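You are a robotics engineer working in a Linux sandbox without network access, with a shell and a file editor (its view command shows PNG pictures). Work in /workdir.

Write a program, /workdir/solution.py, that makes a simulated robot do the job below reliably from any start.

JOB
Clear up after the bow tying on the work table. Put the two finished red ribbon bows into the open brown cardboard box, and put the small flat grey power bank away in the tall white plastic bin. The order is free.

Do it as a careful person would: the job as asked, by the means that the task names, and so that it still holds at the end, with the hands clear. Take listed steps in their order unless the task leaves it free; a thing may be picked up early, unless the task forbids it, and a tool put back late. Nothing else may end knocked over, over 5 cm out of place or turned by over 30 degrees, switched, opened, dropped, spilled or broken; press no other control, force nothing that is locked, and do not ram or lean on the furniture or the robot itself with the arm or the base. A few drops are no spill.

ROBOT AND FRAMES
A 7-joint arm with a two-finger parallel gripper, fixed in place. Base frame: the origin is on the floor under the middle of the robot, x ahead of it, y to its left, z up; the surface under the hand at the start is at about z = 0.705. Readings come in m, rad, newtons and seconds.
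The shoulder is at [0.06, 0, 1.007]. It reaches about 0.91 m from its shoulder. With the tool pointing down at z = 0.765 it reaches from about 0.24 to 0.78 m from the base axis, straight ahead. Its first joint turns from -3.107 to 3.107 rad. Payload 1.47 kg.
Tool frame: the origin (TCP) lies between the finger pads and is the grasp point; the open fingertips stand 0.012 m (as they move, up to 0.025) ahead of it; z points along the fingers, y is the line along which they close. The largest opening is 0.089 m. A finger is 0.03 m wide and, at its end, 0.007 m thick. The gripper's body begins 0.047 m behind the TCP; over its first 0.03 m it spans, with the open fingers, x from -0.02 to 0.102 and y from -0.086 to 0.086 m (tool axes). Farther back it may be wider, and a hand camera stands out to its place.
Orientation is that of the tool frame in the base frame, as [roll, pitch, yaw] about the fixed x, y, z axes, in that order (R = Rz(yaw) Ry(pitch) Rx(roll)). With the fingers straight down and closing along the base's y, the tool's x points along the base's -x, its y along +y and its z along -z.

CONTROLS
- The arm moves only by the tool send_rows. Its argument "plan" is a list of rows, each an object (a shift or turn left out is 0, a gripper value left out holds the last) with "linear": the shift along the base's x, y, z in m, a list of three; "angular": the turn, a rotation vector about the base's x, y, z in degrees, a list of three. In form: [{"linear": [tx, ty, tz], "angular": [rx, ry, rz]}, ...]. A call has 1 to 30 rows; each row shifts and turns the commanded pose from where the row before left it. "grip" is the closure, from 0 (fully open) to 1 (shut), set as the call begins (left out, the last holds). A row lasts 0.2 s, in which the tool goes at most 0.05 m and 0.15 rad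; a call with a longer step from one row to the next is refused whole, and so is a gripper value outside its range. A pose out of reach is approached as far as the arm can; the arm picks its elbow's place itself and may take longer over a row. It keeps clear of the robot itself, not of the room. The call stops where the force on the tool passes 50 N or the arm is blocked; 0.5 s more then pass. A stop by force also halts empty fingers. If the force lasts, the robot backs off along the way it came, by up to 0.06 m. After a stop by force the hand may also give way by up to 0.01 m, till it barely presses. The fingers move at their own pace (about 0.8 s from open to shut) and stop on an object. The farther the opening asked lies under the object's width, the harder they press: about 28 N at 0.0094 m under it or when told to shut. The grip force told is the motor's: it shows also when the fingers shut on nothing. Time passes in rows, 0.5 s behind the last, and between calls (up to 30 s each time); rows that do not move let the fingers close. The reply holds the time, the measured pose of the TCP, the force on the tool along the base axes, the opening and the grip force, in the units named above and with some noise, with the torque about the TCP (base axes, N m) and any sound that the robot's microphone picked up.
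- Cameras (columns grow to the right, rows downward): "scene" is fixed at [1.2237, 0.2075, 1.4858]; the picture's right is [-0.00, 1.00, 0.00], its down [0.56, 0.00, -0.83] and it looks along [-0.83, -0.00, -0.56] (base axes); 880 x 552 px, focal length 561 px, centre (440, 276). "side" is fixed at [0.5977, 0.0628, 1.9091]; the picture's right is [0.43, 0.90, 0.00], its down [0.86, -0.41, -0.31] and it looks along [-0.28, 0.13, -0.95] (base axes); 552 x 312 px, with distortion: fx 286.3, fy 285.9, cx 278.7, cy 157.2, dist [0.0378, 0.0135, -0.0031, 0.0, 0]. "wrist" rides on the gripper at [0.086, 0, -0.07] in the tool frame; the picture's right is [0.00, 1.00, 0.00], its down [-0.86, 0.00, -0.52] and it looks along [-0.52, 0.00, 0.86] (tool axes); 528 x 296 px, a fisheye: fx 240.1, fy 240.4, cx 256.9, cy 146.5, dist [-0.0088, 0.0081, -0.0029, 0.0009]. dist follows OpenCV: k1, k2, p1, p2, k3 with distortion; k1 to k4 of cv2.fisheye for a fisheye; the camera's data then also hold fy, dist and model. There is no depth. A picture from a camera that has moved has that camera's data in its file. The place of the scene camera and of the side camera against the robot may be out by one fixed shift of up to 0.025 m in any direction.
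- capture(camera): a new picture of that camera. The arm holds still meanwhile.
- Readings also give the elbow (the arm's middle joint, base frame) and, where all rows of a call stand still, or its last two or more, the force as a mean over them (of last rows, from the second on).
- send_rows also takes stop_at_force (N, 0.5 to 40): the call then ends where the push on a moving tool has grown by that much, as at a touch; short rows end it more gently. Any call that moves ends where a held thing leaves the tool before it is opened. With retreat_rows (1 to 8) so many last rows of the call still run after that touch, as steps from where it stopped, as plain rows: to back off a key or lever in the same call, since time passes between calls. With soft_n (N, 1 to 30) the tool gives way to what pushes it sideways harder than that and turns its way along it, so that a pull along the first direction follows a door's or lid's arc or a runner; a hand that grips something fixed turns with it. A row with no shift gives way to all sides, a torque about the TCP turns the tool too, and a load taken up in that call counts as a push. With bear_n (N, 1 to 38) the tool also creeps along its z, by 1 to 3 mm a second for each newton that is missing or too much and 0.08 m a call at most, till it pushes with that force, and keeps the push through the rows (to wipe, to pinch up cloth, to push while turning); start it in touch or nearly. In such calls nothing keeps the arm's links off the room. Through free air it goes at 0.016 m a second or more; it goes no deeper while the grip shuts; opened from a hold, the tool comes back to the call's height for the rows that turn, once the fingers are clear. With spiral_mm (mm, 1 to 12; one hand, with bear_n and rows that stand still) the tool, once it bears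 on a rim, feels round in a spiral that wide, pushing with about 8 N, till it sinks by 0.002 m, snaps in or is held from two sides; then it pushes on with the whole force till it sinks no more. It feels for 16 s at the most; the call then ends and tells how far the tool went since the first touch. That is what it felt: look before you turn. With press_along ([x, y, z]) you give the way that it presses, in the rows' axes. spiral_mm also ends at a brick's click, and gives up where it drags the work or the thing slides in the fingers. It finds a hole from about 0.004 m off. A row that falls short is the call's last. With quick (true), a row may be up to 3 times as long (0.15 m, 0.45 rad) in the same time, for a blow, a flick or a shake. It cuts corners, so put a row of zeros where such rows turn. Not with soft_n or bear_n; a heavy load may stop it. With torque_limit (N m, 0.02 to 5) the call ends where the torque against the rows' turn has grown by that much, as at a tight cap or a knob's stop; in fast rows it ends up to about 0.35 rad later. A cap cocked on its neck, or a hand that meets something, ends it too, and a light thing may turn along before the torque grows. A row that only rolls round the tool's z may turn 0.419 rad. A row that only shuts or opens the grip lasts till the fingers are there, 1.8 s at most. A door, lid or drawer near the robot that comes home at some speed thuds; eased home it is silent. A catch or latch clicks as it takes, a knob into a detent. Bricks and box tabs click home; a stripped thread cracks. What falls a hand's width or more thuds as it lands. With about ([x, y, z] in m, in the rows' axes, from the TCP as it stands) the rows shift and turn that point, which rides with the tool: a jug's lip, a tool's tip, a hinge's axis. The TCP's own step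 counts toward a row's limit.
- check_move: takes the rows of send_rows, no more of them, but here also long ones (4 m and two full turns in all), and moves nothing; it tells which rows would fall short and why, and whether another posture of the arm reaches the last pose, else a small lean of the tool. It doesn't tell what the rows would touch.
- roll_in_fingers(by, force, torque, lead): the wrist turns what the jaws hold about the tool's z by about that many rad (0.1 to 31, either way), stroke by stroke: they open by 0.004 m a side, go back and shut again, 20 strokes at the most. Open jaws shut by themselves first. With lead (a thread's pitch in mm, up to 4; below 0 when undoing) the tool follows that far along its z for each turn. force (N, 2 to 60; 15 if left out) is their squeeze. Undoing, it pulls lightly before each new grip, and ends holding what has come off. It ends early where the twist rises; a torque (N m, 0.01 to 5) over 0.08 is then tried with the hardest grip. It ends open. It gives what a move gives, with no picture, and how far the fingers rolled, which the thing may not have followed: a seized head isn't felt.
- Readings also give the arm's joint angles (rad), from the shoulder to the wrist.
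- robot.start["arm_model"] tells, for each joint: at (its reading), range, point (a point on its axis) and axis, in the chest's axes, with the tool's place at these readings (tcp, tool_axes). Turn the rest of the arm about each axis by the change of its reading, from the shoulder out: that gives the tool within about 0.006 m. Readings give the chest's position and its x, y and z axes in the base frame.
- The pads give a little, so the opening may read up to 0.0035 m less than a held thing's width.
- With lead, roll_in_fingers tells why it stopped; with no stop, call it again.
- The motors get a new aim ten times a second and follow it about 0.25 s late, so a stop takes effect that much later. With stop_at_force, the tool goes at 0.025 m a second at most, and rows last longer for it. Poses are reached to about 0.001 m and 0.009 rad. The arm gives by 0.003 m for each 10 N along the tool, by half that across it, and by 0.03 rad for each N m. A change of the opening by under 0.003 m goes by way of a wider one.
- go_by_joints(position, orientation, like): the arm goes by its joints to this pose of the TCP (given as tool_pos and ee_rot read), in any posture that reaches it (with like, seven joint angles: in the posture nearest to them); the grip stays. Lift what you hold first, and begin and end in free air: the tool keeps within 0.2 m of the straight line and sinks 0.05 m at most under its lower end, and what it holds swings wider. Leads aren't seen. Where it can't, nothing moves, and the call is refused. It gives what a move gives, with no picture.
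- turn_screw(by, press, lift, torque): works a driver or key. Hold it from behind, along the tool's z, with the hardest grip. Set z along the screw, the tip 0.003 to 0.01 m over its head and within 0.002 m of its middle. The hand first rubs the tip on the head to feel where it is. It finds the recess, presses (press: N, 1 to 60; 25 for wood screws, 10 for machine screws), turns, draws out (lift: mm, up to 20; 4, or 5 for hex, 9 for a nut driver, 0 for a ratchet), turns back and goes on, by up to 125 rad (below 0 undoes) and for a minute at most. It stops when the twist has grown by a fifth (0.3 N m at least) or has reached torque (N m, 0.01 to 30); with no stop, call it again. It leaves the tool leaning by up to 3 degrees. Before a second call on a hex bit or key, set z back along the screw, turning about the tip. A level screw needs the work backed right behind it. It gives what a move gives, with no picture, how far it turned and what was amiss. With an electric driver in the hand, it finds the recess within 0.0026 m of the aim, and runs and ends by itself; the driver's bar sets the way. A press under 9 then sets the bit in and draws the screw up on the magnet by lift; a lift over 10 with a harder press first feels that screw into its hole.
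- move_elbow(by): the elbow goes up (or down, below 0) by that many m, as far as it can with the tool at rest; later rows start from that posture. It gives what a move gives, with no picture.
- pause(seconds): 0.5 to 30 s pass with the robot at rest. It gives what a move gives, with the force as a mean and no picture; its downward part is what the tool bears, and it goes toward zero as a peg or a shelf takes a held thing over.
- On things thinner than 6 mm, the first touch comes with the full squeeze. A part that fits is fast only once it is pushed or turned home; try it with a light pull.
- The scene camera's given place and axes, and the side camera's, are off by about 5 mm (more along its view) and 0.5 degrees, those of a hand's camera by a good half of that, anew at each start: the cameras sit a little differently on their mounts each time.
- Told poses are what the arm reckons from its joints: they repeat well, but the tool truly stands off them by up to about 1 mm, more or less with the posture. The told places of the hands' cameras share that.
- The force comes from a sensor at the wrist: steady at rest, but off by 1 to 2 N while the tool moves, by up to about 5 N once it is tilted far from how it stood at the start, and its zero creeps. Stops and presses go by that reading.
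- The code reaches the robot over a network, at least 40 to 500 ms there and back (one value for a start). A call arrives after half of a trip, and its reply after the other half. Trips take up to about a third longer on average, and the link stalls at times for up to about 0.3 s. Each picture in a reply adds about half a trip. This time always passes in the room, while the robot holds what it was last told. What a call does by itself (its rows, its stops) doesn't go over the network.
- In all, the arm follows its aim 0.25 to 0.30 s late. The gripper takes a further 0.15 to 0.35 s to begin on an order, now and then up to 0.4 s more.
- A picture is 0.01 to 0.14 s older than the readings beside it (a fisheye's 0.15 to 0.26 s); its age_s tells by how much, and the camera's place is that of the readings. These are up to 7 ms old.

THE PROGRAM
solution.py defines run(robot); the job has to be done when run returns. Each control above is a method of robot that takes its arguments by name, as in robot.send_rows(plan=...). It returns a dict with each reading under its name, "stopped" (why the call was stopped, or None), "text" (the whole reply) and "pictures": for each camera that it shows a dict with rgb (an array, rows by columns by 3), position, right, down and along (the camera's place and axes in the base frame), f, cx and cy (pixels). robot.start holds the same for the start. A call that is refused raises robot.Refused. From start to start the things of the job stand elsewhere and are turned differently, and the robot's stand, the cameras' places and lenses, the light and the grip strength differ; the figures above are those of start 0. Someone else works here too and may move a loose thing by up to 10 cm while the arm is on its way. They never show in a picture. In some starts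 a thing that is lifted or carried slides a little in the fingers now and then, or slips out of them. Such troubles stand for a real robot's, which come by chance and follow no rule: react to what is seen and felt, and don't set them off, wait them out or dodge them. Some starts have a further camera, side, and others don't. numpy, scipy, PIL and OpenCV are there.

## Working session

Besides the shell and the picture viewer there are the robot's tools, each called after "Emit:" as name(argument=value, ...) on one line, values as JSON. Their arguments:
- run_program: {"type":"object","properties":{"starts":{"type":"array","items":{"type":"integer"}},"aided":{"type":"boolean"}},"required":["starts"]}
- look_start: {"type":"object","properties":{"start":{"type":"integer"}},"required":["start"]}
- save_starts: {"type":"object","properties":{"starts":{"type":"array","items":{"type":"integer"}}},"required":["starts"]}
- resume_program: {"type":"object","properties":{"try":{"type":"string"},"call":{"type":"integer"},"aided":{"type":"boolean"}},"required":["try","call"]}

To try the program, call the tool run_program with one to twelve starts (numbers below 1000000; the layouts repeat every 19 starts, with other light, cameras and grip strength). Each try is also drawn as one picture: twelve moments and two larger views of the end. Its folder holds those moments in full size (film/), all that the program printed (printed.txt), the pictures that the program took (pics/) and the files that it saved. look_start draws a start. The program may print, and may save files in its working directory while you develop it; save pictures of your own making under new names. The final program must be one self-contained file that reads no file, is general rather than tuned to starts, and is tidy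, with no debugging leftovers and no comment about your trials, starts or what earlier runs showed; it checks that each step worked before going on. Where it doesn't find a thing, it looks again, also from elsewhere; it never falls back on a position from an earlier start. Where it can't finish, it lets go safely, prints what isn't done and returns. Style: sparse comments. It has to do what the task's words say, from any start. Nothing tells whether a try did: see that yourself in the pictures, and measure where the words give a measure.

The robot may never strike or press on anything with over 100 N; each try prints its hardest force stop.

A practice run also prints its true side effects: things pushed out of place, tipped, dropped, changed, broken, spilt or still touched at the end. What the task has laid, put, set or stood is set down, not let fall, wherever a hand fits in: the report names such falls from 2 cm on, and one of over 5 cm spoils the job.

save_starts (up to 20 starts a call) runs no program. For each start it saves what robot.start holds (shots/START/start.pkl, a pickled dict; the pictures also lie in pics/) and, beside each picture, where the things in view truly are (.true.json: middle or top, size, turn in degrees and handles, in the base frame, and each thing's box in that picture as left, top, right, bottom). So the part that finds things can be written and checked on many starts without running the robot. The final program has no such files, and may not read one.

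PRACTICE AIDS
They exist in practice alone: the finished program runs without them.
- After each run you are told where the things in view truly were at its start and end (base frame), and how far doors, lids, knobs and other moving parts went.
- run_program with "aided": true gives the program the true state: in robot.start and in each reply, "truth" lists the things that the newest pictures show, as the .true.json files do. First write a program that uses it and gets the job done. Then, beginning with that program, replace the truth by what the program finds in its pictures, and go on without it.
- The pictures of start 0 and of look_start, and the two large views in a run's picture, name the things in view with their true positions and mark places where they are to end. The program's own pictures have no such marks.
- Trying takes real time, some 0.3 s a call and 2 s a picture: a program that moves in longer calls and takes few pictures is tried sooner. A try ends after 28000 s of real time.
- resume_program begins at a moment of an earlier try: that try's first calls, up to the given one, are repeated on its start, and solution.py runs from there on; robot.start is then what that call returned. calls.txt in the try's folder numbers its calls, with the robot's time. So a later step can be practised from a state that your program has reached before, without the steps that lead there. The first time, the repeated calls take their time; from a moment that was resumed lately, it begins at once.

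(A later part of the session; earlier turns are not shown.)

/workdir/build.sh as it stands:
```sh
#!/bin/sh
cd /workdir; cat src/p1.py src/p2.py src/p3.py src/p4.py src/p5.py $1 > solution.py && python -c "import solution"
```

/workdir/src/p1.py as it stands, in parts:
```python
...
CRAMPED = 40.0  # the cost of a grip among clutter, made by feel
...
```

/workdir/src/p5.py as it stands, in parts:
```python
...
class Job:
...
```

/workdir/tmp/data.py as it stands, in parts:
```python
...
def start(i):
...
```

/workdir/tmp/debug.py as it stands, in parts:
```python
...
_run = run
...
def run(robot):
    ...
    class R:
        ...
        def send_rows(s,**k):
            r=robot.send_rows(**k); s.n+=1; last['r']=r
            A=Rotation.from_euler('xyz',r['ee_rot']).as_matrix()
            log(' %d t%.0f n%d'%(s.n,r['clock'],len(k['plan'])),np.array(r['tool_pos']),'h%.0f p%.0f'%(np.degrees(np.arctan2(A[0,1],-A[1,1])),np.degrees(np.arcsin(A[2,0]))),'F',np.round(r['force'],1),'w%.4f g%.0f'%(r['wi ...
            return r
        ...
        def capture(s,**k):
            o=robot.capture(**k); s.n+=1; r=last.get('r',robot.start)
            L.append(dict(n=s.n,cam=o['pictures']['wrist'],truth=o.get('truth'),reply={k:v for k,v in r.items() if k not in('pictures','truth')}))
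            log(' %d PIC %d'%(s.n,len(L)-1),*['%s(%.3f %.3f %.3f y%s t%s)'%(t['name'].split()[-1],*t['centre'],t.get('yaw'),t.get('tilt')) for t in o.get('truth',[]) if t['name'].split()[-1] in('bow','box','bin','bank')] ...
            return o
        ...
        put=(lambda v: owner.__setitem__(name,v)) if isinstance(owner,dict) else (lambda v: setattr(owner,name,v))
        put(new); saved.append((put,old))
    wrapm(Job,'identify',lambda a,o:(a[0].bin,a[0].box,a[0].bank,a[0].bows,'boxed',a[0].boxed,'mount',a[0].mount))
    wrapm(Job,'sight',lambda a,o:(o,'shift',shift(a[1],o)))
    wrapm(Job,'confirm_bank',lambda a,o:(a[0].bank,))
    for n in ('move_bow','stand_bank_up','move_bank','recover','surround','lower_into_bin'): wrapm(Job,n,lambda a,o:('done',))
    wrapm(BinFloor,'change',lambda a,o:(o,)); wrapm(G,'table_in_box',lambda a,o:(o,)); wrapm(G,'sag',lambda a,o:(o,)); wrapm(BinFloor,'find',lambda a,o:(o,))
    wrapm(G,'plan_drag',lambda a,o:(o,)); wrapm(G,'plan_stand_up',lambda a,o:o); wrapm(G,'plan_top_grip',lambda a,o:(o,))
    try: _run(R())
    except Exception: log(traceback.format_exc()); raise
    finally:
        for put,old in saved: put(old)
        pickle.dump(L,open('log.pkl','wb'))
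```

```bash
cd /workdir && cat src/p5.py; cat tmp/lg.sh tmp/cl.sh tmp/ed.py tmp/show.py; cat tmp/exp_stage.py; ls runs
```

```text
# ---------------------------------------------------------------- the job

class Job:
    def __init__(self, robot):
        self.robot, self.arm = robot, Arm(robot)
        self.tint = self.mount = None
        self.ground = self.box = self.bin = self.bank = None
        self.bows, self.boxed, self.free_end = [], 0.0, 1
        self.bank_last_at = self.taken_from = self.floor = None
        self.bank_in_bin, self.tried, self.not_the_bank = False, [], []

    def go(self, goal):
        arm, ground, things = self.arm, self.ground, [self.box, self.bin, self.bank]

        def clearance(poses):
            return gaps(poses, arm.opening, arm.load, things, ground)

        def risk(poses):
            """A load is carried over the table, not past its edge."""
            return excess(-ground.at(ground.inland, poses), -0.12, 0.03) if arm.load else 0

        arm.move(*route(arm.pose, goal, clearance, risk))

    def look(self):
        camera = dict(self.robot.capture(camera="wrist")["pictures"]["wrist"])
        position, axes = self.arm.measured()
        if self.tint is None:
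            self.tint = table_tint(camera["rgb"])
            start = self.robot.start
            self.mount = mount_error([
                (View(camera, self.tint, []), position, axes),
                (View(start["pictures"]["wrist"], self.tint, []), *Arm(self.robot).measured())])
        camera["position"] = np.asarray(camera["position"]) - axes @ self.mount
        hidden = hand_outlines(self.arm.reply["width"])
        if self.arm.load:
            hidden.append(self.arm.load.corners)
        return View(camera, self.tint, [carry(points, position, axes) for points in hidden])

    def survey(self):
        """Looks over the table, from more and more places as long as something is missing."""
        self.arm.grip(FULL_OPENING)
        views = []
        for azimuth, radius, height in VIEWPOINTS:
            self.go(np.r_[from_polar(azimuth, radius), height, azimuth, LOOK_DOWN])
            if not views:
                self.arm.reset_posture(FIRST_VIEW_JOINTS)
            views.append(self.look())
            if len(views) >= 2 and self.identify(views):
                return

    def identify(self, views):
        """True if everything that the job still needs is clearly seen."""
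        ground = self.ground = Ground(views)

        def find(shape):
            found = search(views, shape, WORK_AREA, 0.95, ground.on_table)
            return best_of(thing for thing in found if thing.score > shape.least_score)

        self.bin = find(BIN)
        if self.bin:
            views = [view.without(self.bin) for view in views]
        self.box = find(BOX)
        self.bows = ground.bows(self.box)
        self.boxed = red_in_box(views, self.box).sum() if self.box else 0.0
        self.bank = None if self.bank_in_bin else self.likeliest_bank(views)
        bank_seen = self.bank and self.bank.score > SEEN_FROM_AFAR[self.bank.shape]
        bows_seen = len(self.bows) + self.boxed > BOW_COUNT - 0.8
        return self.bin and self.box and bows_seen and (bank_seen or self.bank_in_bin)

    def likeliest_bank(self, views):
        last, on_table = self.bank_last_at, self.ground.on_table
        found = search(views, FLAT, WORK_AREA, 0.95, on_table)
        if last is not None:
            found += search(views, ON_EDGE, last, 0.3, on_table)
            found += search(views, ON_END, last, 0.15, on_table)

        def promise(bank):
            far = 0 if last is None else np.linalg.norm(bank.centre - last)
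            refuted = any(np.linalg.norm(bank.centre - place) < 0.06 for place in self.not_the_bank)
            return bank.score - SEEN_FROM_AFAR[bank.shape] - 0.3 * far - 0.25 * refuted

        return max(found, key=promise, default=None)

    def sight(self, thing, view=None):
        """Where a thing is now: it may have been moved since it was last seen."""
        view = view or self.look()
        if thing.shape is None:
            found = bows_near([view], thing.centre, 0.02, 0.001)
            found = found or bows_near([view], thing.centre, 0.13, 0.002)
            if not found:
                raise Retry("a bow is not where it was")
            return found[0]
        seen = polish([view], thing)
        if seen.score < thing.shape.least_score + 0.12:
            found = best_of(search([view], thing.shape, thing.centre, 0.14, self.ground.on_table))
            if found and found.score > seen.score + 0.05:
                seen = polish([view], found)
        if seen.score < thing.shape.least_score - 0.1 * (shift(thing, seen) < 0.015):
            raise Retry("a thing is not as it was")
        return seen._replace(yaw=thing.yaw + wrap(seen.yaw - thing.yaw, 180))

    def surround(self, thing, plan):
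        """Brings the open fingers round a thing, following it if it moves meanwhile."""
        arm, grip, touches = self.arm, None, 0
        for _ in range(5):
            if grip is None:
                grip = plan(thing)
                self.tried.append(grip)
            self.go(raised(grip_pose(thing, grip), 0.07))
            arm.grip(grip.opening)
            before, thing = thing, self.sight(thing)
            if shift(before, thing) < 0.02:
                pose = grip_pose(thing, grip)
                arm.move(raised(pose, 0.06))
                arrived = arm.feel([pose])
                touches, gap = touches + (not arrived), arm.pose[2] - pose[2]
                if not arrived and touches > 1 and thing.shape is FLAT and gap < 0.03:
                    # it lies on something that the fingertips meet before the table
                    thing = thing._replace(centre=thing.centre + UP * gap)
                    pose, arrived = raised(pose, gap + 0.002), True
                    arm.move(pose, step=0.005)
                # so close a view tells that the thing is there, but less well than the last where
                if arrived and shift(thing, self.sight(thing)) < 0.025:
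                    self.taken_from = (pose, grip.opening)
                    return thing, grip
                arm.move(raised(arm.pose, 0.07), step=0.015)
            else:
                grip = None
        raise Retry("the fingers did not get round it")

    def lift(self, by):
        self.arm.move(raised(self.arm.pose, by), step=0.02)

    def release(self, opening, lift):
        self.arm.load = None
        self.arm.grip(opening)
        self.arm.move(raised(self.arm.pose, lift), step=0.015)

    def pinch_knot(self, height):
        """Grips the knot between the fingertips, a little lower after each miss."""
        arm = self.arm
        unloaded = arm.rest_at(arm.pose[2])
        for z in height - 0.0015 * np.arange(5):
            for slack in (0.003, 0.010):  # a finger that is a little off lands on the knot
                arm.grip(KNOT_WIDTH + slack)
                pressing = arm.rest_at(z) - unloaded > 1
                if not pressing:
                    break
                arm.rest_at(z + 0.002)
            arm.grip(KNOT_WIDTH - 0.0055)
            if arm.reply["width"] > KNOT_WIDTH - 0.0046:
                return
            if pressing:
                break
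        arm.grip(0.04)
        raise Retry("the grip missed the knot")

    def move_bow(self, bow):
        arm = self.arm
        around = plane(np.r_[bow.centre[:2], TABLE], 0.04, 0.04, 0.01)
        support = TABLE if self.ground.at(self.ground.bare, around).mean() > 0.2 else FLOOR
        bow, _ = self.surround(bow, lambda seen: plan_bow_grip(seen, support, [self.box, self.bin]))
        tails = np.sign(spin(bow.yaw)[:, 1] @ spin(arm.pose[3])[:, 1])
        self.pinch_knot(support + KNOT_GRIP)
        arm.load = HELD_BOW
        self.lift(0.09)
        for tolerance in np.linspace(0.06, 0.14, 5):
            self.go(plan_bow_release(self.box, self.free_end, tails, arm.pose[3])[0])
            before, self.box = self.box, self.sight(self.box)
            if shift(before, self.box) > 0.025:
                continue
            over, rim, floor = plan_bow_release(self.box, self.free_end, tails, arm.pose[3])
            arm.move(over, rim, step=0.015)
            if table_in_box(self.look(), self.box) < tolerance:
                arrived = arm.feel([floor])
                if arrived and table_in_box(self.look(), self.box) < tolerance:
                    self.release(0.03, 0.12)
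                    self.free_end = -self.free_end
                    return
            arm.move(raised(arm.pose, over[2] - arm.pose[2]), step=0.02)
        raise Retry("the bow could not be laid in the box")

    def move_bows(self):
        self.free_end = (-1, 1)[red_in_box(self.ground.views, self.box).argmin()]
        for bow in self.bows:
            self.move_bow(bow)

    def look_into_bin(self):
        self.arm.grip(FULL_OPENING)
        for _ in range(3):
            azimuth = polar(self.bin.centre)[0]
            heading = azimuth + wrap(self.bin.yaw - azimuth, 180)
            place = self.bin.centre - 0.045 * spin(heading)[:, 0]
            self.go(at_height(np.r_[place[:2], 1.14, heading, LOOK_DOWN], 1.14))
            view = self.look()
            before, self.bin = self.bin, self.sight(self.bin, view)
            if shift(before, self.bin) < 0.03:
                return BinFloor(view, self.bin)
        raise Retry("the bin is not where it was")

    def confirm_bank(self):
        """Unless it is plain, makes sure from close by that it is the bank, and which way up."""
        guess, views = self.bank, []
        if guess is None or guess.shape is FLAT and guess.score > 0.8:
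            return guess is not None
        for pose in plan_close_looks(guess.centre, [self.box, self.bin]):
            self.go(pose)
            views.append(self.look().without(self.bin))
        found = [thing for shape in (FLAT, ON_EDGE, ON_END)
                 for thing in search(views, shape, guess.centre, 0.09, self.ground.on_table)]
        self.bank = best_of(thing for thing in found if thing.score > 0.57)
        if self.bank is None:
            self.not_the_bank.append(guess.centre)
        return self.bank is not None

    def grip_bank(self, plan):
        def plan_for(seen):
            self.bank, self.bank_last_at = seen, seen.centre
            self.ground.leave_out(seen)
            return plan(seen)

        bank, grip = self.surround(self.bank, plan_for)
        width = BANK_WIDTH if bank.shape is FLAT else BANK_THICKNESS
        load = held_bank(bank, self.arm.pose)
        self.arm.grip(width - 0.0105)
        if abs(self.arm.reply["width"] - width) > 0.005:
            self.arm.grip(grip.opening)
            raise Retry("the grip missed the power bank")
        self.arm.load, self.bank = load, None
        return bank, grip

    def drag_bank(self):
        """Slides the lying bank into the open if the fingers can't get round it. True if it did."""
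        arm, bank, things = self.arm, self.bank, [self.box, self.bin]
        if min(cost for *_, cost in lying_grips(bank, things, self.ground)) < CRAMPED:
            return False
        ends = plan_drag(bank, things, self.ground)
        if ends is None:
            return False
        self.go(raised(ends[0], 0.07))
        arm.grip(0)
        if shift(bank, self.sight(bank)) < 0.02 and arm.touch_down(ends[0], 0.02):
            arm.follow([arm.pose + ends[1] - ends[0]], 0.005, bear_n=8, press_along=[0, 0, -1])
            arm.sync()
        return True

    def stand_bank_up(self):
        plans = []

        def plan(bank):
            plans.append(plan_stand_up(bank, [self.box, self.bin], self.ground, self.tried))
            return plans[-1][0]

        self.grip_bank(plan)
        self.lift(0.08)
        grip, pose, bank = plans[-1]
        pose[:3] = bank.centre - tool_axes(pose) @ self.arm.load.centre
        self.go(raised(pose, 0.05))
        if not self.arm.touch_down(pose, 0.02):
            raise Retry("the power bank did not come to rest on the table")
        self.bank, self.bank_last_at = bank, bank.centre
        self.release(grip.opening, 0.08)

    def take_bank_from_above(self):
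        arm = self.arm
        bank, grip = self.grip_bank(
            lambda seen: plan_top_grip(seen, [self.box, self.bin], self.bin, self.floor, self.tried))
        before, height = self.look(), arm.reply["tool_pos"][2]
        self.lift(0.08)
        lift = arm.reply["tool_pos"][2] - height
        slide = sag(before, self.look(), bank, lift)
        if TABLE + BANK_LENGTH - slide - (height - fingertip(BANK_THICKNESS)) < 0.012:
            raise Retry("the power bank slid to the fingertips")
        arm.load = held_bank(bank._replace(centre=bank.centre + UP * (lift - slide)), arm.pose)
        return grip

    def bin_has_moved(self):
        """Looks past the held bank. The rim tells the bin's sides, its contents how far along it is."""
        view, before, nearby = self.look(), self.bin, [-0.003, 0, 0.003]
        if self.floor.find(view, before, nearby, nearby):
            return False
        seen = self.sight(before, view)
        self.bin = self.floor.find(view, seen, np.arange(-0.11, 0.11, 0.003), [0]) or seen
        return shift(before, self.bin) > 0.01

    def lower_into_bin(self, pitch):
        """True once the held bank has been let go at the bottom, False if the bin has moved."""
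        arm = self.arm
        landing, cost, short = plan_landing(self.bin, self.floor, arm.load, pitch)
        if cost > IMPOSSIBLE:
            raise Retry("the bottom of the bin is out of reach")
        way = plan_descent(self.bin, landing, arm.load)
        self.go(way[0])
        if self.bin_has_moved():
            return False
        try:
            arm.move(*way[1:5], step=0.005, stop_at_force=6)
            if self.bin_has_moved():
                return False
            arm.move(*way[5:], step=0.005, stop_at_force=6)
            if short:
                arm.feel([landing])
            elif not arm.touch_down(landing, 0.02):
                raise Retry("the power bank did not come to rest in the bin")
            arm.load = None
            arm.grip(0.032)
            return True
        finally:
            arm.follow([pose for pose in way[::-1] if pose[2] > arm.pose[2]], step=0.012)

    def move_bank(self):
        if self.bank.shape is not ON_END and self.drag_bank():
            return
        self.floor = self.look_into_bin()
        for _ in range(2):
            if self.bank.shape is not ON_END:
                self.stand_bank_up()
        if self.bank.shape is not ON_END:
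            raise Retry("the power bank has not been stood up")
        grip = self.take_bank_from_above()
        if not any(self.lower_into_bin(grip.pitch) for _ in range(4)):
            raise Retry("the bin kept moving")
        self.check_bin()

    def check_bin(self):
        if self.floor:
            self.bank_in_bin = self.look_into_bin().change(self.floor) > 0.0007

    def recover(self):
        """Puts back whatever is still held, and lifts the hand clear."""
        arm = self.arm
        if arm.lost and arm.lost is not HELD_BOW:
            self.bank_last_at = np.r_[arm.pose[:2], TABLE]
        arm.lost = None
        if arm.holding():
            pose, opening = self.taken_from
            self.go(raised(pose, 0.07))
            if arm.load is HELD_BOW:
                arm.feel([raised(pose, 0.012)])
            else:
                arm.touch_down(pose, 0.02)
            arm.grip(opening)
        arm.load = None
        if arm.pose[2] < 0.9:
            arm.follow([raised(arm.pose, 0.08)], step=0.015)

    def let_go(self):
        """The last resort: lowers what is held where it is, until it rests."""
        arm = self.arm
        if arm.holding():
            arm.follow([raised(arm.pose, TABLE + 0.04 - arm.pose[2])], 0.005, stop_at_force=3)
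            arm.grip(self.taken_from[1])
            arm.follow([raised(arm.pose, 0.12)], step=0.015)

    def left_to_do(self):
        left = []
        if self.bows or self.boxed < BOW_COUNT - 0.8:
            left.append("the bows are not both in the box")
        if not self.bank_in_bin:
            left.append("the power bank is not in the bin")
        return left


def run(robot):
    job = Job(robot)
    bow_tries, bank_tries, bank_searches = 6, 12, 4
    for _ in range(26):
        try:
            job.recover()
            job.survey()
            if job.bows and job.box and bow_tries:
                bow_tries -= 1
                job.move_bows()
            elif job.bank_in_bin or not (job.bin and bank_tries and bank_searches):
                break
            elif job.confirm_bank():
                bank_tries -= 1
                job.move_bank()
            else:
                bank_searches -= 1
                job.check_bin()
        except (Retry, robot.Refused) as trouble:
            print("Looking again:", trouble)
    job.let_go()
    left = job.left_to_do()
    print("Not done: " + "; ".join(left) if left else "Done.")
#!/bin/sh
# compact log: lg.sh run from to
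sed -n "${2:-1},${3:-999}p" /workdir/runs/$1/log.txt | sed -e 's/ bow([^)]*)//g' -e 's/stopped in row \([0-9]*\): the force.*/TOUCH r\1/' -e 's/, /,/g' | awk '/PIC/{gsub(/ box\([^)]*\)/,"")}1' | cut -c1-${4:-150}
#!/bin/sh
sed -e 's/ bow([^)]*)//g' -e 's/ box([^)]*)//' -e 's/ bin([^)]*)//' -e 's/, /,/g' -e 's/stopped in row \([0-9]*\): the force.*/TOUCH r\1/' -e 's/stopped in row \([0-9]*\): the held.*/LEFT r\1/' -e 's/ q \[[^]]*\]//' -e 's/ el[01]\.[0-9]*//' | cut -c1-${1:-150}
def sub(f,a,b,n=1):
    s=open(f).read(); assert s.count(a)>=1,(f,a); open(f,'w').write(s.replace(a,b) if n==0 else s.replace(a,b,n))
def cut(f,a,b,new):
    s=open(f).read(); i=s.index(a); j=s.index(b,i+1) if b else len(s); open(f,'w').write(s[:i]+new+s[j:])
p1,p2,p3,p4,p5=('/workdir/src/p%d.py'%k for k in (1,2,3,4,5))
import sys,pickle,cv2,numpy as np
# usage: show.py cols scale run:pic[:x0,y0,x1,y1] ...
cols,k=int(sys.argv[1]),float(sys.argv[2]); ims=[]; C={}
for a in sys.argv[3:]:
    p=a.split(':'); L=C.setdefault(p[0],None) or pickle.load(open(f'/workdir/runs/{p[0]}/log.pkl','rb')); C[p[0]]=L
    im=L[int(p[1])]['cam']['rgb']
    if len(p)>2: x0,y0,x1,y1=map(int,p[2].split(',')); im=im[y0:y1,x0:x1]
    im=cv2.resize(im,None,fx=k,fy=k,interpolation=cv2.INTER_CUBIC); im=(255*(im/255.)**.75).astype(np.uint8)
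    cv2.putText(im,p[1],(4,14),0,.5,(255,255,0),1); ims.append(im)
H=max(i.shape[0] for i in ims); W=max(i.shape[1] for i in ims)
ims=[cv2.copyMakeBorder(i,0,H-i.shape[0],0,W-i.shape[1],0) for i in ims]
while len(ims)%cols: ims.append(ims[0]*0)
cv2.imwrite('/workdir/tmp/a.png',np.vstack([np.hstack(ims[j:j+cols]) for j in range(0,len(ims),cols)])[:,:,::-1])

_real = _run
def _exp(robot):
    job = Job(robot); job.survey(); arm=job.arm
    c=job.bank.centre; mode={39:'tray side',45:'bin side',43:'in tray',47:'on scale'}[{(0.35,0.57):45}.get(None,0) or STAGE(job)]
    print(mode)
    if mode.endswith('side'):
        top=np.r_[c[:2],TABLE+.02+.025,10,0]
        job.go(raised(top,.07)); arm.grip(0); arm.touch_down(top,.02)
        d=np.array([.118,0,0,0,0]) if mode=='tray side' else np.array([job.bin.centre[0]+.125-c[0],0,0,0,0])*0+np.array([0,job.bin.centre[1]-.13-.056-.012-c[1],0,0,0])
        arm.follow([arm.pose+d],0.005,bear_n=8,press_along=[0,0,-1]); arm.sync()
        arm.follow([raised(arm.pose,.1)])
    else:
        if mode=='in tray': job.move_bows(); job.survey()
        job.grip_bank(lambda b: lying_grip(FLAT, 0 if abs(wrap(b.yaw-90))<90 else 180, 0, 0)); job.lift(.08)
        p=arm.pose.copy(); p[:2]=c[:2]+([.27,-.03] if mode=='in tray' else [.29,.25]); p[3]=40; p[2]=.80
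        job.go(p); p[2]=.737 if mode=='in tray' else .748; arm.touch_down(p,.02); job.release(.08,.08)
    robot.start=dict(robot.start,**{k:v for k,v in arm.reply.items() if k!='pictures'})
    print('staged after',robot.n)
def STAGE(job):
    k=np.round(job.bin.centre[:2],2)
    return min({39:(0,0)} and STAGES, key=lambda s: np.linalg.norm(np.array(STAGES[s])-job.bin.centre[:2]))
STAGES={39:(.356,.617),45:(.32,.52),43:(.298,.637),47:(.284,.598)}
_run = _exp
002_start0
003_start0
004_start0
004_start1
004_start3
005_start0
006_start0
007_start0
008_start3
009_start3
011_start38
011_start39
011_start40
011_start41
011_start42
011_start43
011_start44
011_start45
011_start46
011_start47
012_start48
012_start49
012_start50
012_start51
012_start52
012_start53
012_start54
012_start55
012_start56
013_start38
013_start39
014_start39
015_start38
016_start38
017_start38
017_start41
018_start39
018_start40
018_start41
018_start42
018_start43
018_start44
018_start45
018_start46
018_start47
018_start48
018_start49
018_start50
019_start41
020_start44
021_start40
021_start41
021_start42
021_start44
021_start48
021_start50
021_start51
021_start52
021_start53
021_start54
021_start55
021_start56
022_start41
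022_start42
022_start48
022_start50
023_start100
023_start101
023_start102
023_start103
023_start104
023_start105
023_start106
023_start107
023_start108
023_start109
023_start110
023_start111
024_start56
025_start40
025_start42
025_start45
025_start52
```

```bash
cd /workdir && python - <<'E'
s=open('tmp/debug.py').read()
if 'resumed' not in s:
    s=s.replace("    try: _run(R())\n","""    if robot.start['clock']>1:  # resumed
        r=robot.send_rows(plan=[{'linear':[0,0,.02]}]*3,grip=0.0); o=robot.capture(camera='wrist'); R.start=dict(r,pictures=o['pictures'])
    try: _run(R())
""")
open('tmp/debug.py','w').write(s)
E
./build.sh tmp/debug.py; for r in 025_start40 025_start45 025_start42; do tail -3 runs/$r/calls.txt | cut -c1-150; done
```

```text
10 31.3 s send_rows
11 37.1 s send_rows
12 39.4 s send_rows
10 29.4 s send_rows
11 32.3 s send_rows
12 34.3 s send_rows
60 125.5 s send_rows
61 126.7 s send_rows
62 129.4 s send_rows
```

Emit:
resume_program(try="025_start40", call=12, aided=true)

```text
start 40: the program ran to its end; ended at 277 s after 97 calls; force stops 0; side effects: none; picture: runs/026_start40/film.png
truly, at the start (base frame, m): ribbon bow middle [0.636, 0.137, 0.713], turned 96.0 degrees; small packing box middle [0.363, -0.078, 0.745], turned -158.0 degrees; ribbon bow middle [0.649, 0.23, 0.713], turned -94.0 degrees; grey power bank middle [0.35, 0.27, 0.715], turned 90.0 degrees; white plastic bin middle [0.356, 0.617, 0.84], turned -60.0 degrees
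truly, at the end (base frame, m): ribbon bow middle [0.376, -0.133, 0.713], turned 115.0 degrees; small packing box middle [0.363, -0.078, 0.745], turned -158.0 degrees; ribbon bow middle [0.354, -0.028, 0.713], turned -72.0 degrees; grey power bank middle [0.376, 0.583, 0.765], turned 166.0 degrees; white plastic bin middle [0.356, 0.617, 0.84], turned -60.0 degrees
truly, parts that move: kitchen scale tare button slides from 0 (shut) to 2 (open) mm: -0 at the start, -0 to -0 on the way, -0 at the end; tally counter count key slides from 0 (shut) to 5 (open) mm: -0 at the start, -0 to -0 on the way, -0 at the end; tally counter clear key slides from 0 (shut) to 5 (open) mm: -0 at the start, -0 to -0 on the way, -0 at the end
Done.
```

```bash
cd /workdir && grep -n -v "^ [0-9]* t" runs/026_start40/log.txt | tmp/cl.sh 170 | tail -40
```

```text
53:table_in_box 0
55: 41 PIC 11 bank(0.467 0.272 0.715 y95.0 t0)
56:table_in_box 0
59:move_bow done
61:recover done
64: 47 PIC 12 bank(0.467 0.272 0.715 y95.0 t0)
66: 49 PIC 13 bank(0.467 0.272 0.715 y95.0 t0)
67:identify BIN(0.357 0.616 120 s0.69) BOX(0.366 -0.079 112 s0.85) FLAT(0.468 0.270 96 s0.90) [] boxed 1.471 mount [0.003,0.002,-0.007]
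68:confirm_bank FLAT(0.468 0.270 96 s0.90)
71: 52 PIC 14 bank(0.467 0.272 0.715 y95.0 t0)
72:sight BIN(0.356 0.616 120 s0.67) shift 0.0009
73:plan_stand_up Grip(0 -25 0.025 0.732 0.08) [0.442,0.314,0.786,105.0,65.0] END(0.438 0.330 195 s1.00)
76: 55 PIC 15 bank(0.467 0.272 0.715 y95.0 t0)
77:sight FLAT(0.468 0.268 95 s0.81) shift 0.003428
80: 58 PIC 16 bank(0.467 0.272 0.715 y95.0 t0)
81:sight FLAT(0.469 0.258 95 s0.70) shift 0.009822
82:surround done
90:stand_bank_up done
91:plan_top_grip Grip(180 12 -0.003 0.808 0.05)
94: 68 PIC 17 bank(0.436 0.329 0.761 y28.0 t90)
95:sight END(0.436 0.330 195 s0.82) shift 0.002262
98: 71 PIC 18 bank(0.436 0.329 0.761 y28.0 t90)
99:sight END(0.436 0.329 195 s0.82) shift 0.000513
100:surround done
102: 73 PIC 19 bank(0.436 0.329 0.761 y-74.0 t90)
104: 75 PIC 20 bank(0.436 0.329 0.841 y-59.0 t90)
105:sag 0.001
107: 77 PIC 21 bank(0.369 0.595 1.100 y-59.0 t90)
108:find BIN(0.356 0.616 120 s0.97)
110: 79 PIC 22 bank(0.375 0.585 1.017 y-60.0 t90)
111:find BIN(0.356 0.616 120 s0.98)
119:lower_into_bin done
122: 89 PIC 23 bank(0.376 0.583 0.765 y166.0 t90)
123:sight BIN(0.355 0.616 120 s0.66) shift 0.001163
124:change 0.001676
125:move_bank done
126:recover done
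130: 93 PIC 24 bank(0.376 0.583 0.765 y166.0 t90)
132: 95 PIC 25 bank(0.376 0.583 0.765 y166.0 t90)
133:identify BIN(0.356 0.617 120 s0.69) BOX(0.366 -0.079 112 s0.86) None [] boxed 1.473 mount [0.003,0.002,-0.007]
```

Emit:
resume_program(try="025_start45", call=12, aided=true)

```text
start 45: the program ran to its end; ended at 233 s after 96 calls; force stops 0; side effects: none; picture: runs/027_start45/film.png
truly, at the start (base frame, m): ribbon bow middle [0.586, 0.137, 0.713], turned 96.0 degrees; small packing box middle [0.388, -0.093, 0.745], turned 135.0 degrees; ribbon bow middle [0.599, 0.23, 0.713], turned -94.0 degrees; grey power bank middle [0.3, 0.27, 0.715], turned 90.0 degrees; white plastic bin middle [0.32, 0.52, 0.84], turned 90.0 degrees
truly, at the end (base frame, m): ribbon bow middle [0.419, -0.049, 0.713], turned 48.0 degrees; small packing box middle [0.388, -0.093, 0.745], turned 135.0 degrees; ribbon bow middle [0.356, -0.136, 0.714], turned -133.0 degrees; grey power bank middle [0.323, 0.583, 0.765], turned -171.0 degrees; white plastic bin middle [0.319, 0.549, 0.84], turned 88.0 degrees
truly, parts that move: kitchen scale tare button slides from 0 (shut) to 2 (open) mm: -0 at the start, -0 to -0 on the way, -0 at the end; tally counter count key slides from 0 (shut) to 5 (open) mm: -0 at the start, -0 to -0 on the way, -0 at the end; tally counter clear key slides from 0 (shut) to 5 (open) mm: -0 at the start, -0 to -0 on the way, -0 at the end
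Done.
```

Emit:
resume_program(try="025_start42", call=62, aided=true)

```text
start 42: the program ran to its end; ended at 305 s after 66 calls; force stops 0; side effects: none; picture: runs/028_start42/film.png
truly, at the start (base frame, m): ribbon bow middle [0.586, 0.187, 0.713], turned 96.0 degrees; small packing box middle [0.394, -0.021, 0.745], turned 150.0 degrees; ribbon bow middle [0.599, 0.28, 0.713], turned -94.0 degrees; grey power bank middle [0.3, 0.32, 0.715], turned 90.0 degrees; white plastic bin middle [0.298, 0.637, 0.84], turned -97.0 degrees
truly, at the end (base frame, m): ribbon bow middle [0.36, -0.063, 0.713], turned 63.0 degrees; small packing box middle [0.394, -0.021, 0.745], turned 150.0 degrees; ribbon bow middle [0.424, 0.017, 0.714], turned -119.0 degrees; grey power bank middle [0.292, 0.597, 0.765], turned 18.0 degrees; white plastic bin middle [0.298, 0.637, 0.84], turned -97.0 degrees
truly, parts that move: kitchen scale tare button slides from 0 (shut) to 2 (open) mm: -0 at the start, -0 to -0 on the way, -0 at the end; tally counter count key slides from 0 (shut) to 5 (open) mm: -0 at the start, -0 to -0 on the way, -0 at the end; tally counter clear key slides from 0 (shut) to 5 (open) mm: -0 at the start, -0 to -0 on the way, -0 at the end
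Done.
```

```bash
cd /workdir && grep -n "PIC" runs/027_start45/log.txt | sed -e 's/ bow([^)]*)//g' -e 's/ box([^)]*)//' | cut -c1-130; sed -n 62,112p runs/027_start45/log.txt | tmp/cl.sh 150
```

```text
4: 3 PIC 0 bank(0.302 0.322 0.715 y90.0 t0) bin(0.319 0.549 0.840 y88.0 t0)
6: 5 PIC 1 bank(0.302 0.322 0.715 y90.0 t0) bin(0.319 0.549 0.840 y88.0 t0)
10: 8 PIC 2 bank(0.302 0.322 0.715 y90.0 t0) bin(0.319 0.549 0.840 y88.0 t0)
14: 11 PIC 3 bank(0.302 0.322 0.715 y90.0 t0) bin(0.319 0.549 0.840 y88.0 t0)
23: 18 PIC 4 bank(0.302 0.322 0.715 y90.0 t0) bin(0.319 0.549 0.840 y88.0 t0)
26: 20 PIC 5 bank(0.302 0.322 0.715 y90.0 t0) bin(0.319 0.549 0.840 y88.0 t0)
29: 22 PIC 6 bank(0.302 0.322 0.715 y90.0 t0) bin(0.319 0.549 0.840 y88.0 t0)
36: 27 PIC 7 bank(0.302 0.322 0.715 y90.0 t0) bin(0.319 0.549 0.840 y88.0 t0)
40: 30 PIC 8 bank(0.302 0.322 0.715 y90.0 t0) bin(0.319 0.549 0.840 y88.0 t0)
49: 37 PIC 9 bank(0.302 0.322 0.715 y90.0 t0) bin(0.319 0.549 0.840 y88.0 t0)
52: 39 PIC 10 bank(0.302 0.322 0.715 y90.0 t0) bin(0.319 0.549 0.840 y88.0 t0)
55: 41 PIC 11 bank(0.302 0.322 0.715 y90.0 t0) bin(0.319 0.549 0.840 y88.0 t0)
64: 47 PIC 12 bank(0.302 0.322 0.715 y90.0 t0) bin(0.319 0.549 0.840 y88.0 t0)
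66: 49 PIC 13 bank(0.302 0.322 0.715 y90.0 t0) bin(0.319 0.549 0.840 y88.0 t0)
71: 52 PIC 14 bank(0.302 0.322 0.715 y90.0 t0) bin(0.319 0.549 0.840 y88.0 t0)
76: 55 PIC 15 bank(0.302 0.322 0.715 y90.0 t0) bin(0.319 0.549 0.840 y88.0 t0)
80: 58 PIC 16 bank(0.302 0.322 0.715 y90.0 t0) bin(0.319 0.549 0.840 y88.0 t0)
94: 68 PIC 17 bank(0.302 0.231 0.761 y26.0 t90) bin(0.319 0.549 0.840 y88.0 t0)
98: 71 PIC 18 bank(0.302 0.231 0.761 y26.0 t90) bin(0.319 0.549 0.840 y88.0 t0)
102: 73 PIC 19 bank(0.302 0.232 0.761 y-149.0 t91) bin(0.319 0.549 0.840 y88.0 t0)
104: 75 PIC 20 bank(0.303 0.232 0.842 y-148.0 t91) bin(0.319 0.549 0.840 y88.0 t0)
107: 77 PIC 21 bank(0.320 0.530 1.098 y90.0 t91) bin(0.319 0.549 0.840 y88.0 t0)
110: 79 PIC 22 bank(0.320 0.512 1.009 y-87.0 t90) bin(0.319 0.549 0.840 y88.0 t0)
122: 89 PIC 23 bank(0.323 0.583 0.765 y-171.0 t90) bin(0.319 0.549 0.840 y88.0 t0)
129: 92 PIC 24 bank(0.323 0.583 0.765 y-171.0 t90) bin(0.319 0.549 0.840 y88.0 t0)
131: 94 PIC 25 bank(0.323 0.583 0.765 y-171.0 t90) bin(0.319 0.549 0.840 y88.0 t0)
 45 t123 n1 [0.42,-0.049,0.952] h46 p-0 F [0.0,0.1,0.2] w0.0887 g0  
 46 t126 n12 [0.439,0.033,1.2] h5 p31 F [0.4,0.1,0.1] w0.0887 g0  
 47 PIC 12 bank(0.302 0.322 0.715 y90.0 t0)
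 48 t130 n15 [0.325,0.424,1.18] h58 p31 F [0.1,0.3,0.3] w0.0887 g0  
 49 PIC 13 bank(0.302 0.322 0.715 y90.0 t0)
identify BIN(0.318 0.549 88 s0.70) BOX(0.380 -0.094 45 s0.79) FLAT(0.302 0.322 91 s0.89) [] boxed 1.527 mount [0.001,-0.002,-0.001]
confirm_bank FLAT(0.302 0.322 91 s0.89)
 50 t135 n1 [0.325,0.424,1.18] h58 p31 F [0.2,0.1,0.1] w0.0887 g0  
 51 t137 n9 [0.316,0.504,1.14] h88 p31 F [-0.2,0.0,0.4] w0.0887 g0  
 52 PIC 14 bank(0.302 0.322 0.715 y90.0 t0)
sight BIN(0.320 0.550 88 s0.64) shift 0.002942
plan_stand_up Grip(0 35 -0.025 0.732 0.08) [0.317,0.24,0.786,30.0,-55.0] END(0.302 0.232 120 s1.00)
 53 t142 n15 [0.302,0.297,0.802] h91 p35 F [0.0,-0.1,0.3] w0.0887 g0  
 54 t143 n1 [0.302,0.297,0.802] h91 p35 F [0.0,0.0,0.3] w0.0800 g0  
 55 PIC 15 bank(0.302 0.322 0.715 y90.0 t0)
sight FLAT(0.303 0.324 90 s0.90) shift 0.003384
 56 t145 n5 [0.302,0.299,0.793] h91 p35 F [-0.1,0.0,0.2] w0.0800 g0  
 57 t148 n13 [0.303,0.299,0.733] h90 p35 F [0.2,0.0,0.2] w0.0800 g0  
 58 PIC 16 bank(0.302 0.322 0.715 y90.0 t0)
sight FLAT(0.303 0.322 90 s0.87) shift 0.001827
surround done
 59 t150 n1 [0.303,0.299,0.733] h90 p35 F [-0.1,0.1,0.6] w0.0561 g27  
 60 t152 n9 [0.303,0.299,0.814] h91 p35 F [0.0,0.0,-1.6] w0.0561 g26  
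 61 t159 n28 [0.316,0.24,0.837] h30 p-55 F [-0.3,-0.3,-1.8] w0.0561 g26  
 62 t161 n7 [0.316,0.241,0.806] h30 p-55 F [-0.4,-0.1,-1.9] w0.0561 g26  
 63 t165 n30 [0.317,0.241,0.785] h30 p-55 F [-0.1,-0.3,0.2] w0.0561 g27 TOUCH r17
 64 t166 n1 [0.317,0.241,0.785] h30 p-55 F [-0.4,-0.3,0.2] w0.0803 g0  
 65 t169 n10 [0.316,0.241,0.866] h30 p-55 F [-0.2,-0.3,0.0] w0.0803 g0  
stand_bank_up done
plan_top_grip Grip(0 12 -0.003 0.808 0.05)
 66 t175 n22 [0.302,0.228,0.877] h120 p12 F [0.0,0.0,0.2] w0.0803 g0  
 67 t176 n1 [0.302,0.228,0.877] h120 p12 F [0.1,-0.1,0.3] w0.0505 g0  
 68 PIC 17 bank(0.302 0.231 0.761 y26.0 t90)
sight END(0.302 0.233 120 s0.81) shift 0.00118
 69 t178 n5 [0.303,0.23,0.868] h120 p12 F [0.0,0.0,0.3] w0.0505 g0  
 70 t181 n13 [0.304,0.23,0.808] h120 p12 F [0.0,0.2,-0.1] w0.0505 g0  
 71 PIC 18 bank(0.302 0.231 0.761 y26.0 t90)
sight END(0.302 0.234 120 s0.80) shift 0.0009241
surround done
 72 t184 n1 [0.304,0.23,0.808] h120 p12 F [-0.2,-0.2,0.2] w0.0201 g26  
 73 PIC 19 bank(0.302 0.232 0.761 y-149.0 t91)
 74 t186 n9 [0.304,0.23,0.888] h120 p12 F [0.2,0.1,-1.7] w0.0201 g26  
 75 PIC 20 bank(0.303 0.232 0.842 y-148.0 t91)
sag 0
 76 t191 n17 [0.32,0.512,1.141] h88 p32 F [0.1,-0.1,-1.7] w0.0201 g26  
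 77 PIC 21 bank(0.320 0.530 1.098 y90.0 t91)
find BIN(0.320 0.550 88 s0.98)
 78 t196 n24 [0.319,0.512,1.062] h88 p12 F [0.2,0.1,-1.7] w0.0201 g26  
 79 PIC 22 bank(0.320 0.512 1.009 y-87.0 t90)
find BIN(0.320 0.550 88 s0.98)
 80 t203 n30 [0.322,0.562,0.926] h88 p12 F [0.1,0.2,-1.5] w0.0201 g26  
```

```bash
cd /workdir && sed -n 1,60p runs/028_start42/log.txt | tmp/cl.sh 150
```

```text
 1 t134 n10 [0.567,0.288,0.953] h40 p-0 F [0.2,0.1,0.3] w0.0884 g0  
recover done
 2 t134 n1 [0.567,0.288,0.953] h40 p-0 F [0.2,0.1,0.2] w0.0884 g0  
 3 t138 n14 [0.438,0.033,1.199] h5 p31 F [0.5,-0.3,0.2] w0.0884 g0  
 4 PIC 0 bank(0.569 0.289 0.719 y40.0 t0)
 5 t142 n15 [0.325,0.425,1.18] h58 p31 F [0.4,0.0,0.2] w0.0884 g0  
 6 PIC 1 bank(0.569 0.289 0.719 y40.0 t0)
identify BIN(0.290 0.638 80 s0.54) BOX(0.392 -0.017 60 s0.80) FLAT(0.568 0.286 39 s0.58) [] boxed 1.453 mount [0.003,-0.001,-0.009]
 7 t151 n23 [0.404,-0.241,1.2] h-35 p31 F [0.4,-0.1,0.0] w0.0884 g0  
 8 PIC 2 bank(0.569 0.289 0.719 y40.0 t0)
identify BIN(0.290 0.638 80 s0.54) BOX(0.388 -0.022 59 s0.76) FLAT(0.568 0.286 39 s0.58) [] boxed 1.666 mount [0.003,-0.001,-0.009]
 9 t161 n19 [0.562,0.291,1.151] h30 p31 F [0.3,-0.4,0.2] w0.0884 g0  
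 10 PIC 3 bank(0.569 0.289 0.719 y40.0 t0)
identify BIN(0.297 0.637 83 s0.52) BOX(0.388 -0.021 60 s0.75) FLAT(0.568 0.286 39 s0.63) [] boxed 1.742 mount [0.003,-0.001,-0.009]
 11 t172 n17 [0.097,0.418,1.2] h85 p31 F [0.4,0.1,0.4] w0.0884 g0  
 12 PIC 4 bank(0.569 0.289 0.719 y40.0 t0)
identify BIN(0.297 0.637 83 s0.57) BOX(0.388 -0.021 60 s0.75) FLAT(0.568 0.286 39 s0.63) [] boxed 1.742 mount [0.003,-0.001,-0.009]
 13 t184 n13 [0.305,0.172,1.2] h35 p31 F [0.4,0.3,0.0] w0.0884 g0  
 14 PIC 5 bank(0.569 0.289 0.719 y40.0 t0)
identify BIN(0.296 0.637 83 s0.58) BOX(0.389 -0.022 59 s0.76) FLAT(0.568 0.286 41 s0.62) [] boxed 1.786 mount [0.003,-0.001,-0.009]
 15 t198 n14 [0.58,0.21,0.93] h60 p31 F [0.2,-0.2,0.2] w0.0884 g0  
 16 PIC 6 bank(0.569 0.289 0.719 y40.0 t0)
 17 t200 n7 [0.494,0.26,0.931] h60 p31 F [0.6,-0.1,0.3] w0.0884 g0  
 18 PIC 7 bank(0.569 0.289 0.719 y40.0 t0)
confirm_bank FLAT(0.567 0.288 40 s0.76)
plan_drag None
 19 t203 n1 [0.494,0.26,0.931] h60 p31 F [0.6,-0.2,0.4] w0.0884 g0  
 20 t207 n16 [0.29,0.593,1.14] h83 p31 F [0.4,0.1,0.3] w0.0884 g0  
 21 PIC 8 bank(0.569 0.289 0.719 y40.0 t0)
sight BIN(0.296 0.636 83 s0.63) shift 0.002564
plan_stand_up Grip(0 35 -0.025 0.732 0.08) [0.366,0.243,0.786,60.0,-55.0] END(0.357 0.228 150 s1.00)
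 22 t212 n20 [0.548,0.271,0.802] h40 p35 F [0.3,-0.1,0.6] w0.0884 g0  
 23 t213 n1 [0.548,0.271,0.802] h40 p35 F [0.4,-0.1,0.4] w0.0805 g0  
 24 PIC 9 bank(0.569 0.289 0.719 y40.0 t0)
sight FLAT(0.568 0.290 40 s0.79) shift 0.002094
 25 t215 n5 [0.549,0.274,0.792] h40 p35 F [0.4,-0.1,0.1] w0.0805 g0  
 26 t219 n13 [0.549,0.274,0.732] h40 p35 F [0.5,0.0,0.2] w0.0805 g0  
 27 PIC 10 bank(0.569 0.289 0.719 y40.0 t0)
sight FLAT(0.568 0.290 40 s0.76) shift 7.795e-05
surround done
 28 t220 n1 [0.549,0.275,0.736] h40 p35 F [-0.7,0.1,7.1] w0.0560 g28  
 29 t223 n9 [0.549,0.273,0.812] h40 p35 F [0.6,0.0,-1.8] w0.0560 g28  
 30 t228 n21 [0.366,0.241,0.833] h60 p-55 F [0.5,0.3,-1.6] w0.0560 g28  
 31 t230 n7 [0.366,0.242,0.802] h60 p-55 F [0.3,0.4,-1.2] w0.0560 g28  
 32 t233 n30 [0.365,0.241,0.788] h60 p-55 F [0.2,0.4,0.2] w0.0560 g28 TOUCH r12
 33 t234 n1 [0.365,0.241,0.788] h60 p-55 F [0.3,0.4,0.4] w0.0805 g0  
 34 t237 n10 [0.365,0.242,0.868] h60 p-55 F [0.0,0.7,0.3] w0.0805 g0  
stand_bank_up done
plan_top_grip Grip(0 12 -0.003 0.808 0.05)
 35 t243 n22 [0.36,0.227,0.878] h150 p12 F [0.4,0.4,0.4] w0.0805 g0  
 36 t244 n1 [0.36,0.227,0.878] h150 p12 F [0.3,0.4,0.5] w0.0504 g0  
 37 PIC 11 bank(0.357 0.226 0.761 y-121.0 t90)
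sight END(0.356 0.224 150 s0.80) shift 0.003711
 38 t246 n5 [0.358,0.222,0.867] h150 p12 F [0.2,0.4,0.3] w0.0504 g0  
 39 t250 n13 [0.358,0.222,0.807] h150 p12 F [0.1,0.2,0.7] w0.0504 g0  
 40 PIC 12 bank(0.357 0.226 0.761 y-121.0 t90)
sight END(0.357 0.223 150 s0.81) shift 0.0009866
surround done
 41 t252 n1 [0.358,0.223,0.808] h150 p12 F [0.2,0.3,0.9] w0.0200 g26  
 42 PIC 13 bank(0.356 0.224 0.761 y60.0 t89)
```

```bash
cd /workdir && grep PIC runs/025_start45/log.txt | sed -e 's/ bow([^)]*)//g' -e 's/ box([^)]*)//' | cut -c1-130; cat > tmp/force_drag.py <<'E'

_drag = Job.drag_bank
def _forced(self):
    global CRAMPED
    if getattr(self,'dragged',0): return _drag(self)
    self.dragged=1; CRAMPED=-1.0
    try: return _drag(self)
    finally: CRAMPED=40.0
Job.drag_bank=_forced
E
cat tmp/debug.py tmp/force_drag.py > tmp/dbg2.py; ./build.sh tmp/dbg2.py; grep -n -E "RETRY|LEFT|left" runs/023_start105/log.txt | cut -c1-160 | head; grep -n "PIC" runs/023_start105/log.txt | tmp/cl.sh 100 | sed -n 15,45p
```

```text
 4 PIC 0 bank(0.300 0.270 0.715 y90.0 t0) bin(0.320 0.520 0.840 y90.0 t0)
 6 PIC 1 bank(0.300 0.270 0.715 y90.0 t0) bin(0.320 0.520 0.840 y90.0 t0)
107: 77 t172 n9 [0.384, 0.369, 0.885] h15 p12 F [0.0, 0.2, 0.6] w0.0099 g0 el1.19 q [-48,-51,89,125,57,57,-3] stopped in row 9: the held thing left the tool; th
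108:RETRY in move_bank it slipped out of the fingers
144: 103 t239 n18 [0.35, 0.514, 1.122] h46 p23 F [-0.9, 0.6, -0.7] w0.0099 g0 el1.29 q [28,6,36,94,-12,60,22] stopped in row 14: the held thing left the tool; t
145:RETRY in lower_into_bin it slipped out of the fingers
146:RETRY in move_bank it slipped out of the fingers
166:RETRY in plan_stand_up there is no room to take the power bank
167:RETRY in surround there is no room to take the power bank
168:RETRY in stand_bank_up there is no room to take the power bank
169:RETRY in move_bank there is no room to take the power bank
189:RETRY in plan_stand_up there is no room to take the power bank
70: 52 PIC 14 bank(0.300 0.220 0.715 y90.0 t0)
75: 55 PIC 15 bank(0.300 0.220 0.715 y90.0 t0)
80: 58 PIC 16 bank(0.300 0.220 0.715 y90.0 t0)
84: 61 PIC 17 bank(0.300 0.220 0.715 y90.0 t0)
98: 71 PIC 18 bank(0.388 0.370 0.761 y105.0 t90)
102: 74 PIC 19 bank(0.388 0.370 0.761 y105.0 t90)
106: 76 PIC 20 bank(0.388 0.370 0.761 y-74.0 t90)
113: 81 PIC 21 bank(0.386 0.368 0.761 y105.0 t90)
115: 83 PIC 22 bank(0.386 0.368 0.761 y105.0 t90)
118: 85 PIC 23 bank(0.386 0.368 0.761 y105.0 t90)
121: 87 PIC 24 bank(0.386 0.368 0.761 y105.0 t90)
123: 89 PIC 25 bank(0.386 0.368 0.761 y105.0 t90)
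127: 92 PIC 26 bank(0.386 0.368 0.761 y105.0 t90)
132: 95 PIC 27 bank(0.386 0.368 0.761 y105.0 t90)
136: 98 PIC 28 bank(0.386 0.368 0.761 y105.0 t90)
140: 100 PIC 29 bank(0.386 0.368 0.761 y104.0 t90)
142: 102 PIC 30 bank(0.386 0.369 0.841 y96.0 t90)
150: 106 PIC 31 bank(0.702 0.425 0.732 y161.0 t6)
152: 108 PIC 32 bank(0.702 0.425 0.732 y161.0 t6)
155: 110 PIC 33 bank(0.702 0.425 0.732 y161.0 t6)
158: 112 PIC 34 bank(0.702 0.425 0.732 y161.0 t6)
160: 114 PIC 35 bank(0.702 0.425 0.732 y161.0 t6)
164: 117 PIC 36 bank(0.702 0.425 0.732 y161.0 t6)
173: 120 PIC 37 bank(0.702 0.425 0.732 y161.0 t6)
175: 122 PIC 38 bank(0.702 0.425 0.732 y161.0 t6)
178: 124 PIC 39 bank(0.702 0.425 0.732 y161.0 t6)
181: 126 PIC 40 bank(0.702 0.425 0.732 y161.0 t6)
183: 128 PIC 41 bank(0.702 0.425 0.732 y161.0 t6)
187: 131 PIC 42 bank(0.702 0.425 0.732 y161.0 t6)
196: 134 PIC 43 bank(0.702 0.425 0.732 y161.0 t6)
198: 136 PIC 44 bank(0.702 0.425 0.732 y161.0 t6)
```

Emit:
resume_program(try="025_start40", call=12, aided=true)

```text
start 40: the program did not end by itself; ended at 76 s after 17 calls; force stops 0; side effects: the physics blew up; chassis is still touched; chassis is still touched; chassis is still touched; chassis is still touched; bow ribbon is still touched; picture: runs/029_start40/film.png
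truly, at the start (base frame, m): ribbon bow middle [0.636, 0.137, 0.713], turned 96.0 degrees; small packing box middle [0.363, -0.078, 0.745], turned -158.0 degrees; ribbon bow middle [0.649, 0.23, 0.713], turned -94.0 degrees; grey power bank middle [0.35, 0.27, 0.715], turned 90.0 degrees; white plastic bin middle [0.356, 0.617, 0.84], turned -60.0 degrees
truly, parts that move: kitchen scale tare button slides from 0 (shut) to 2 (open) mm: -0 at the start, -0 to -0 on the way, -0 at the end
```

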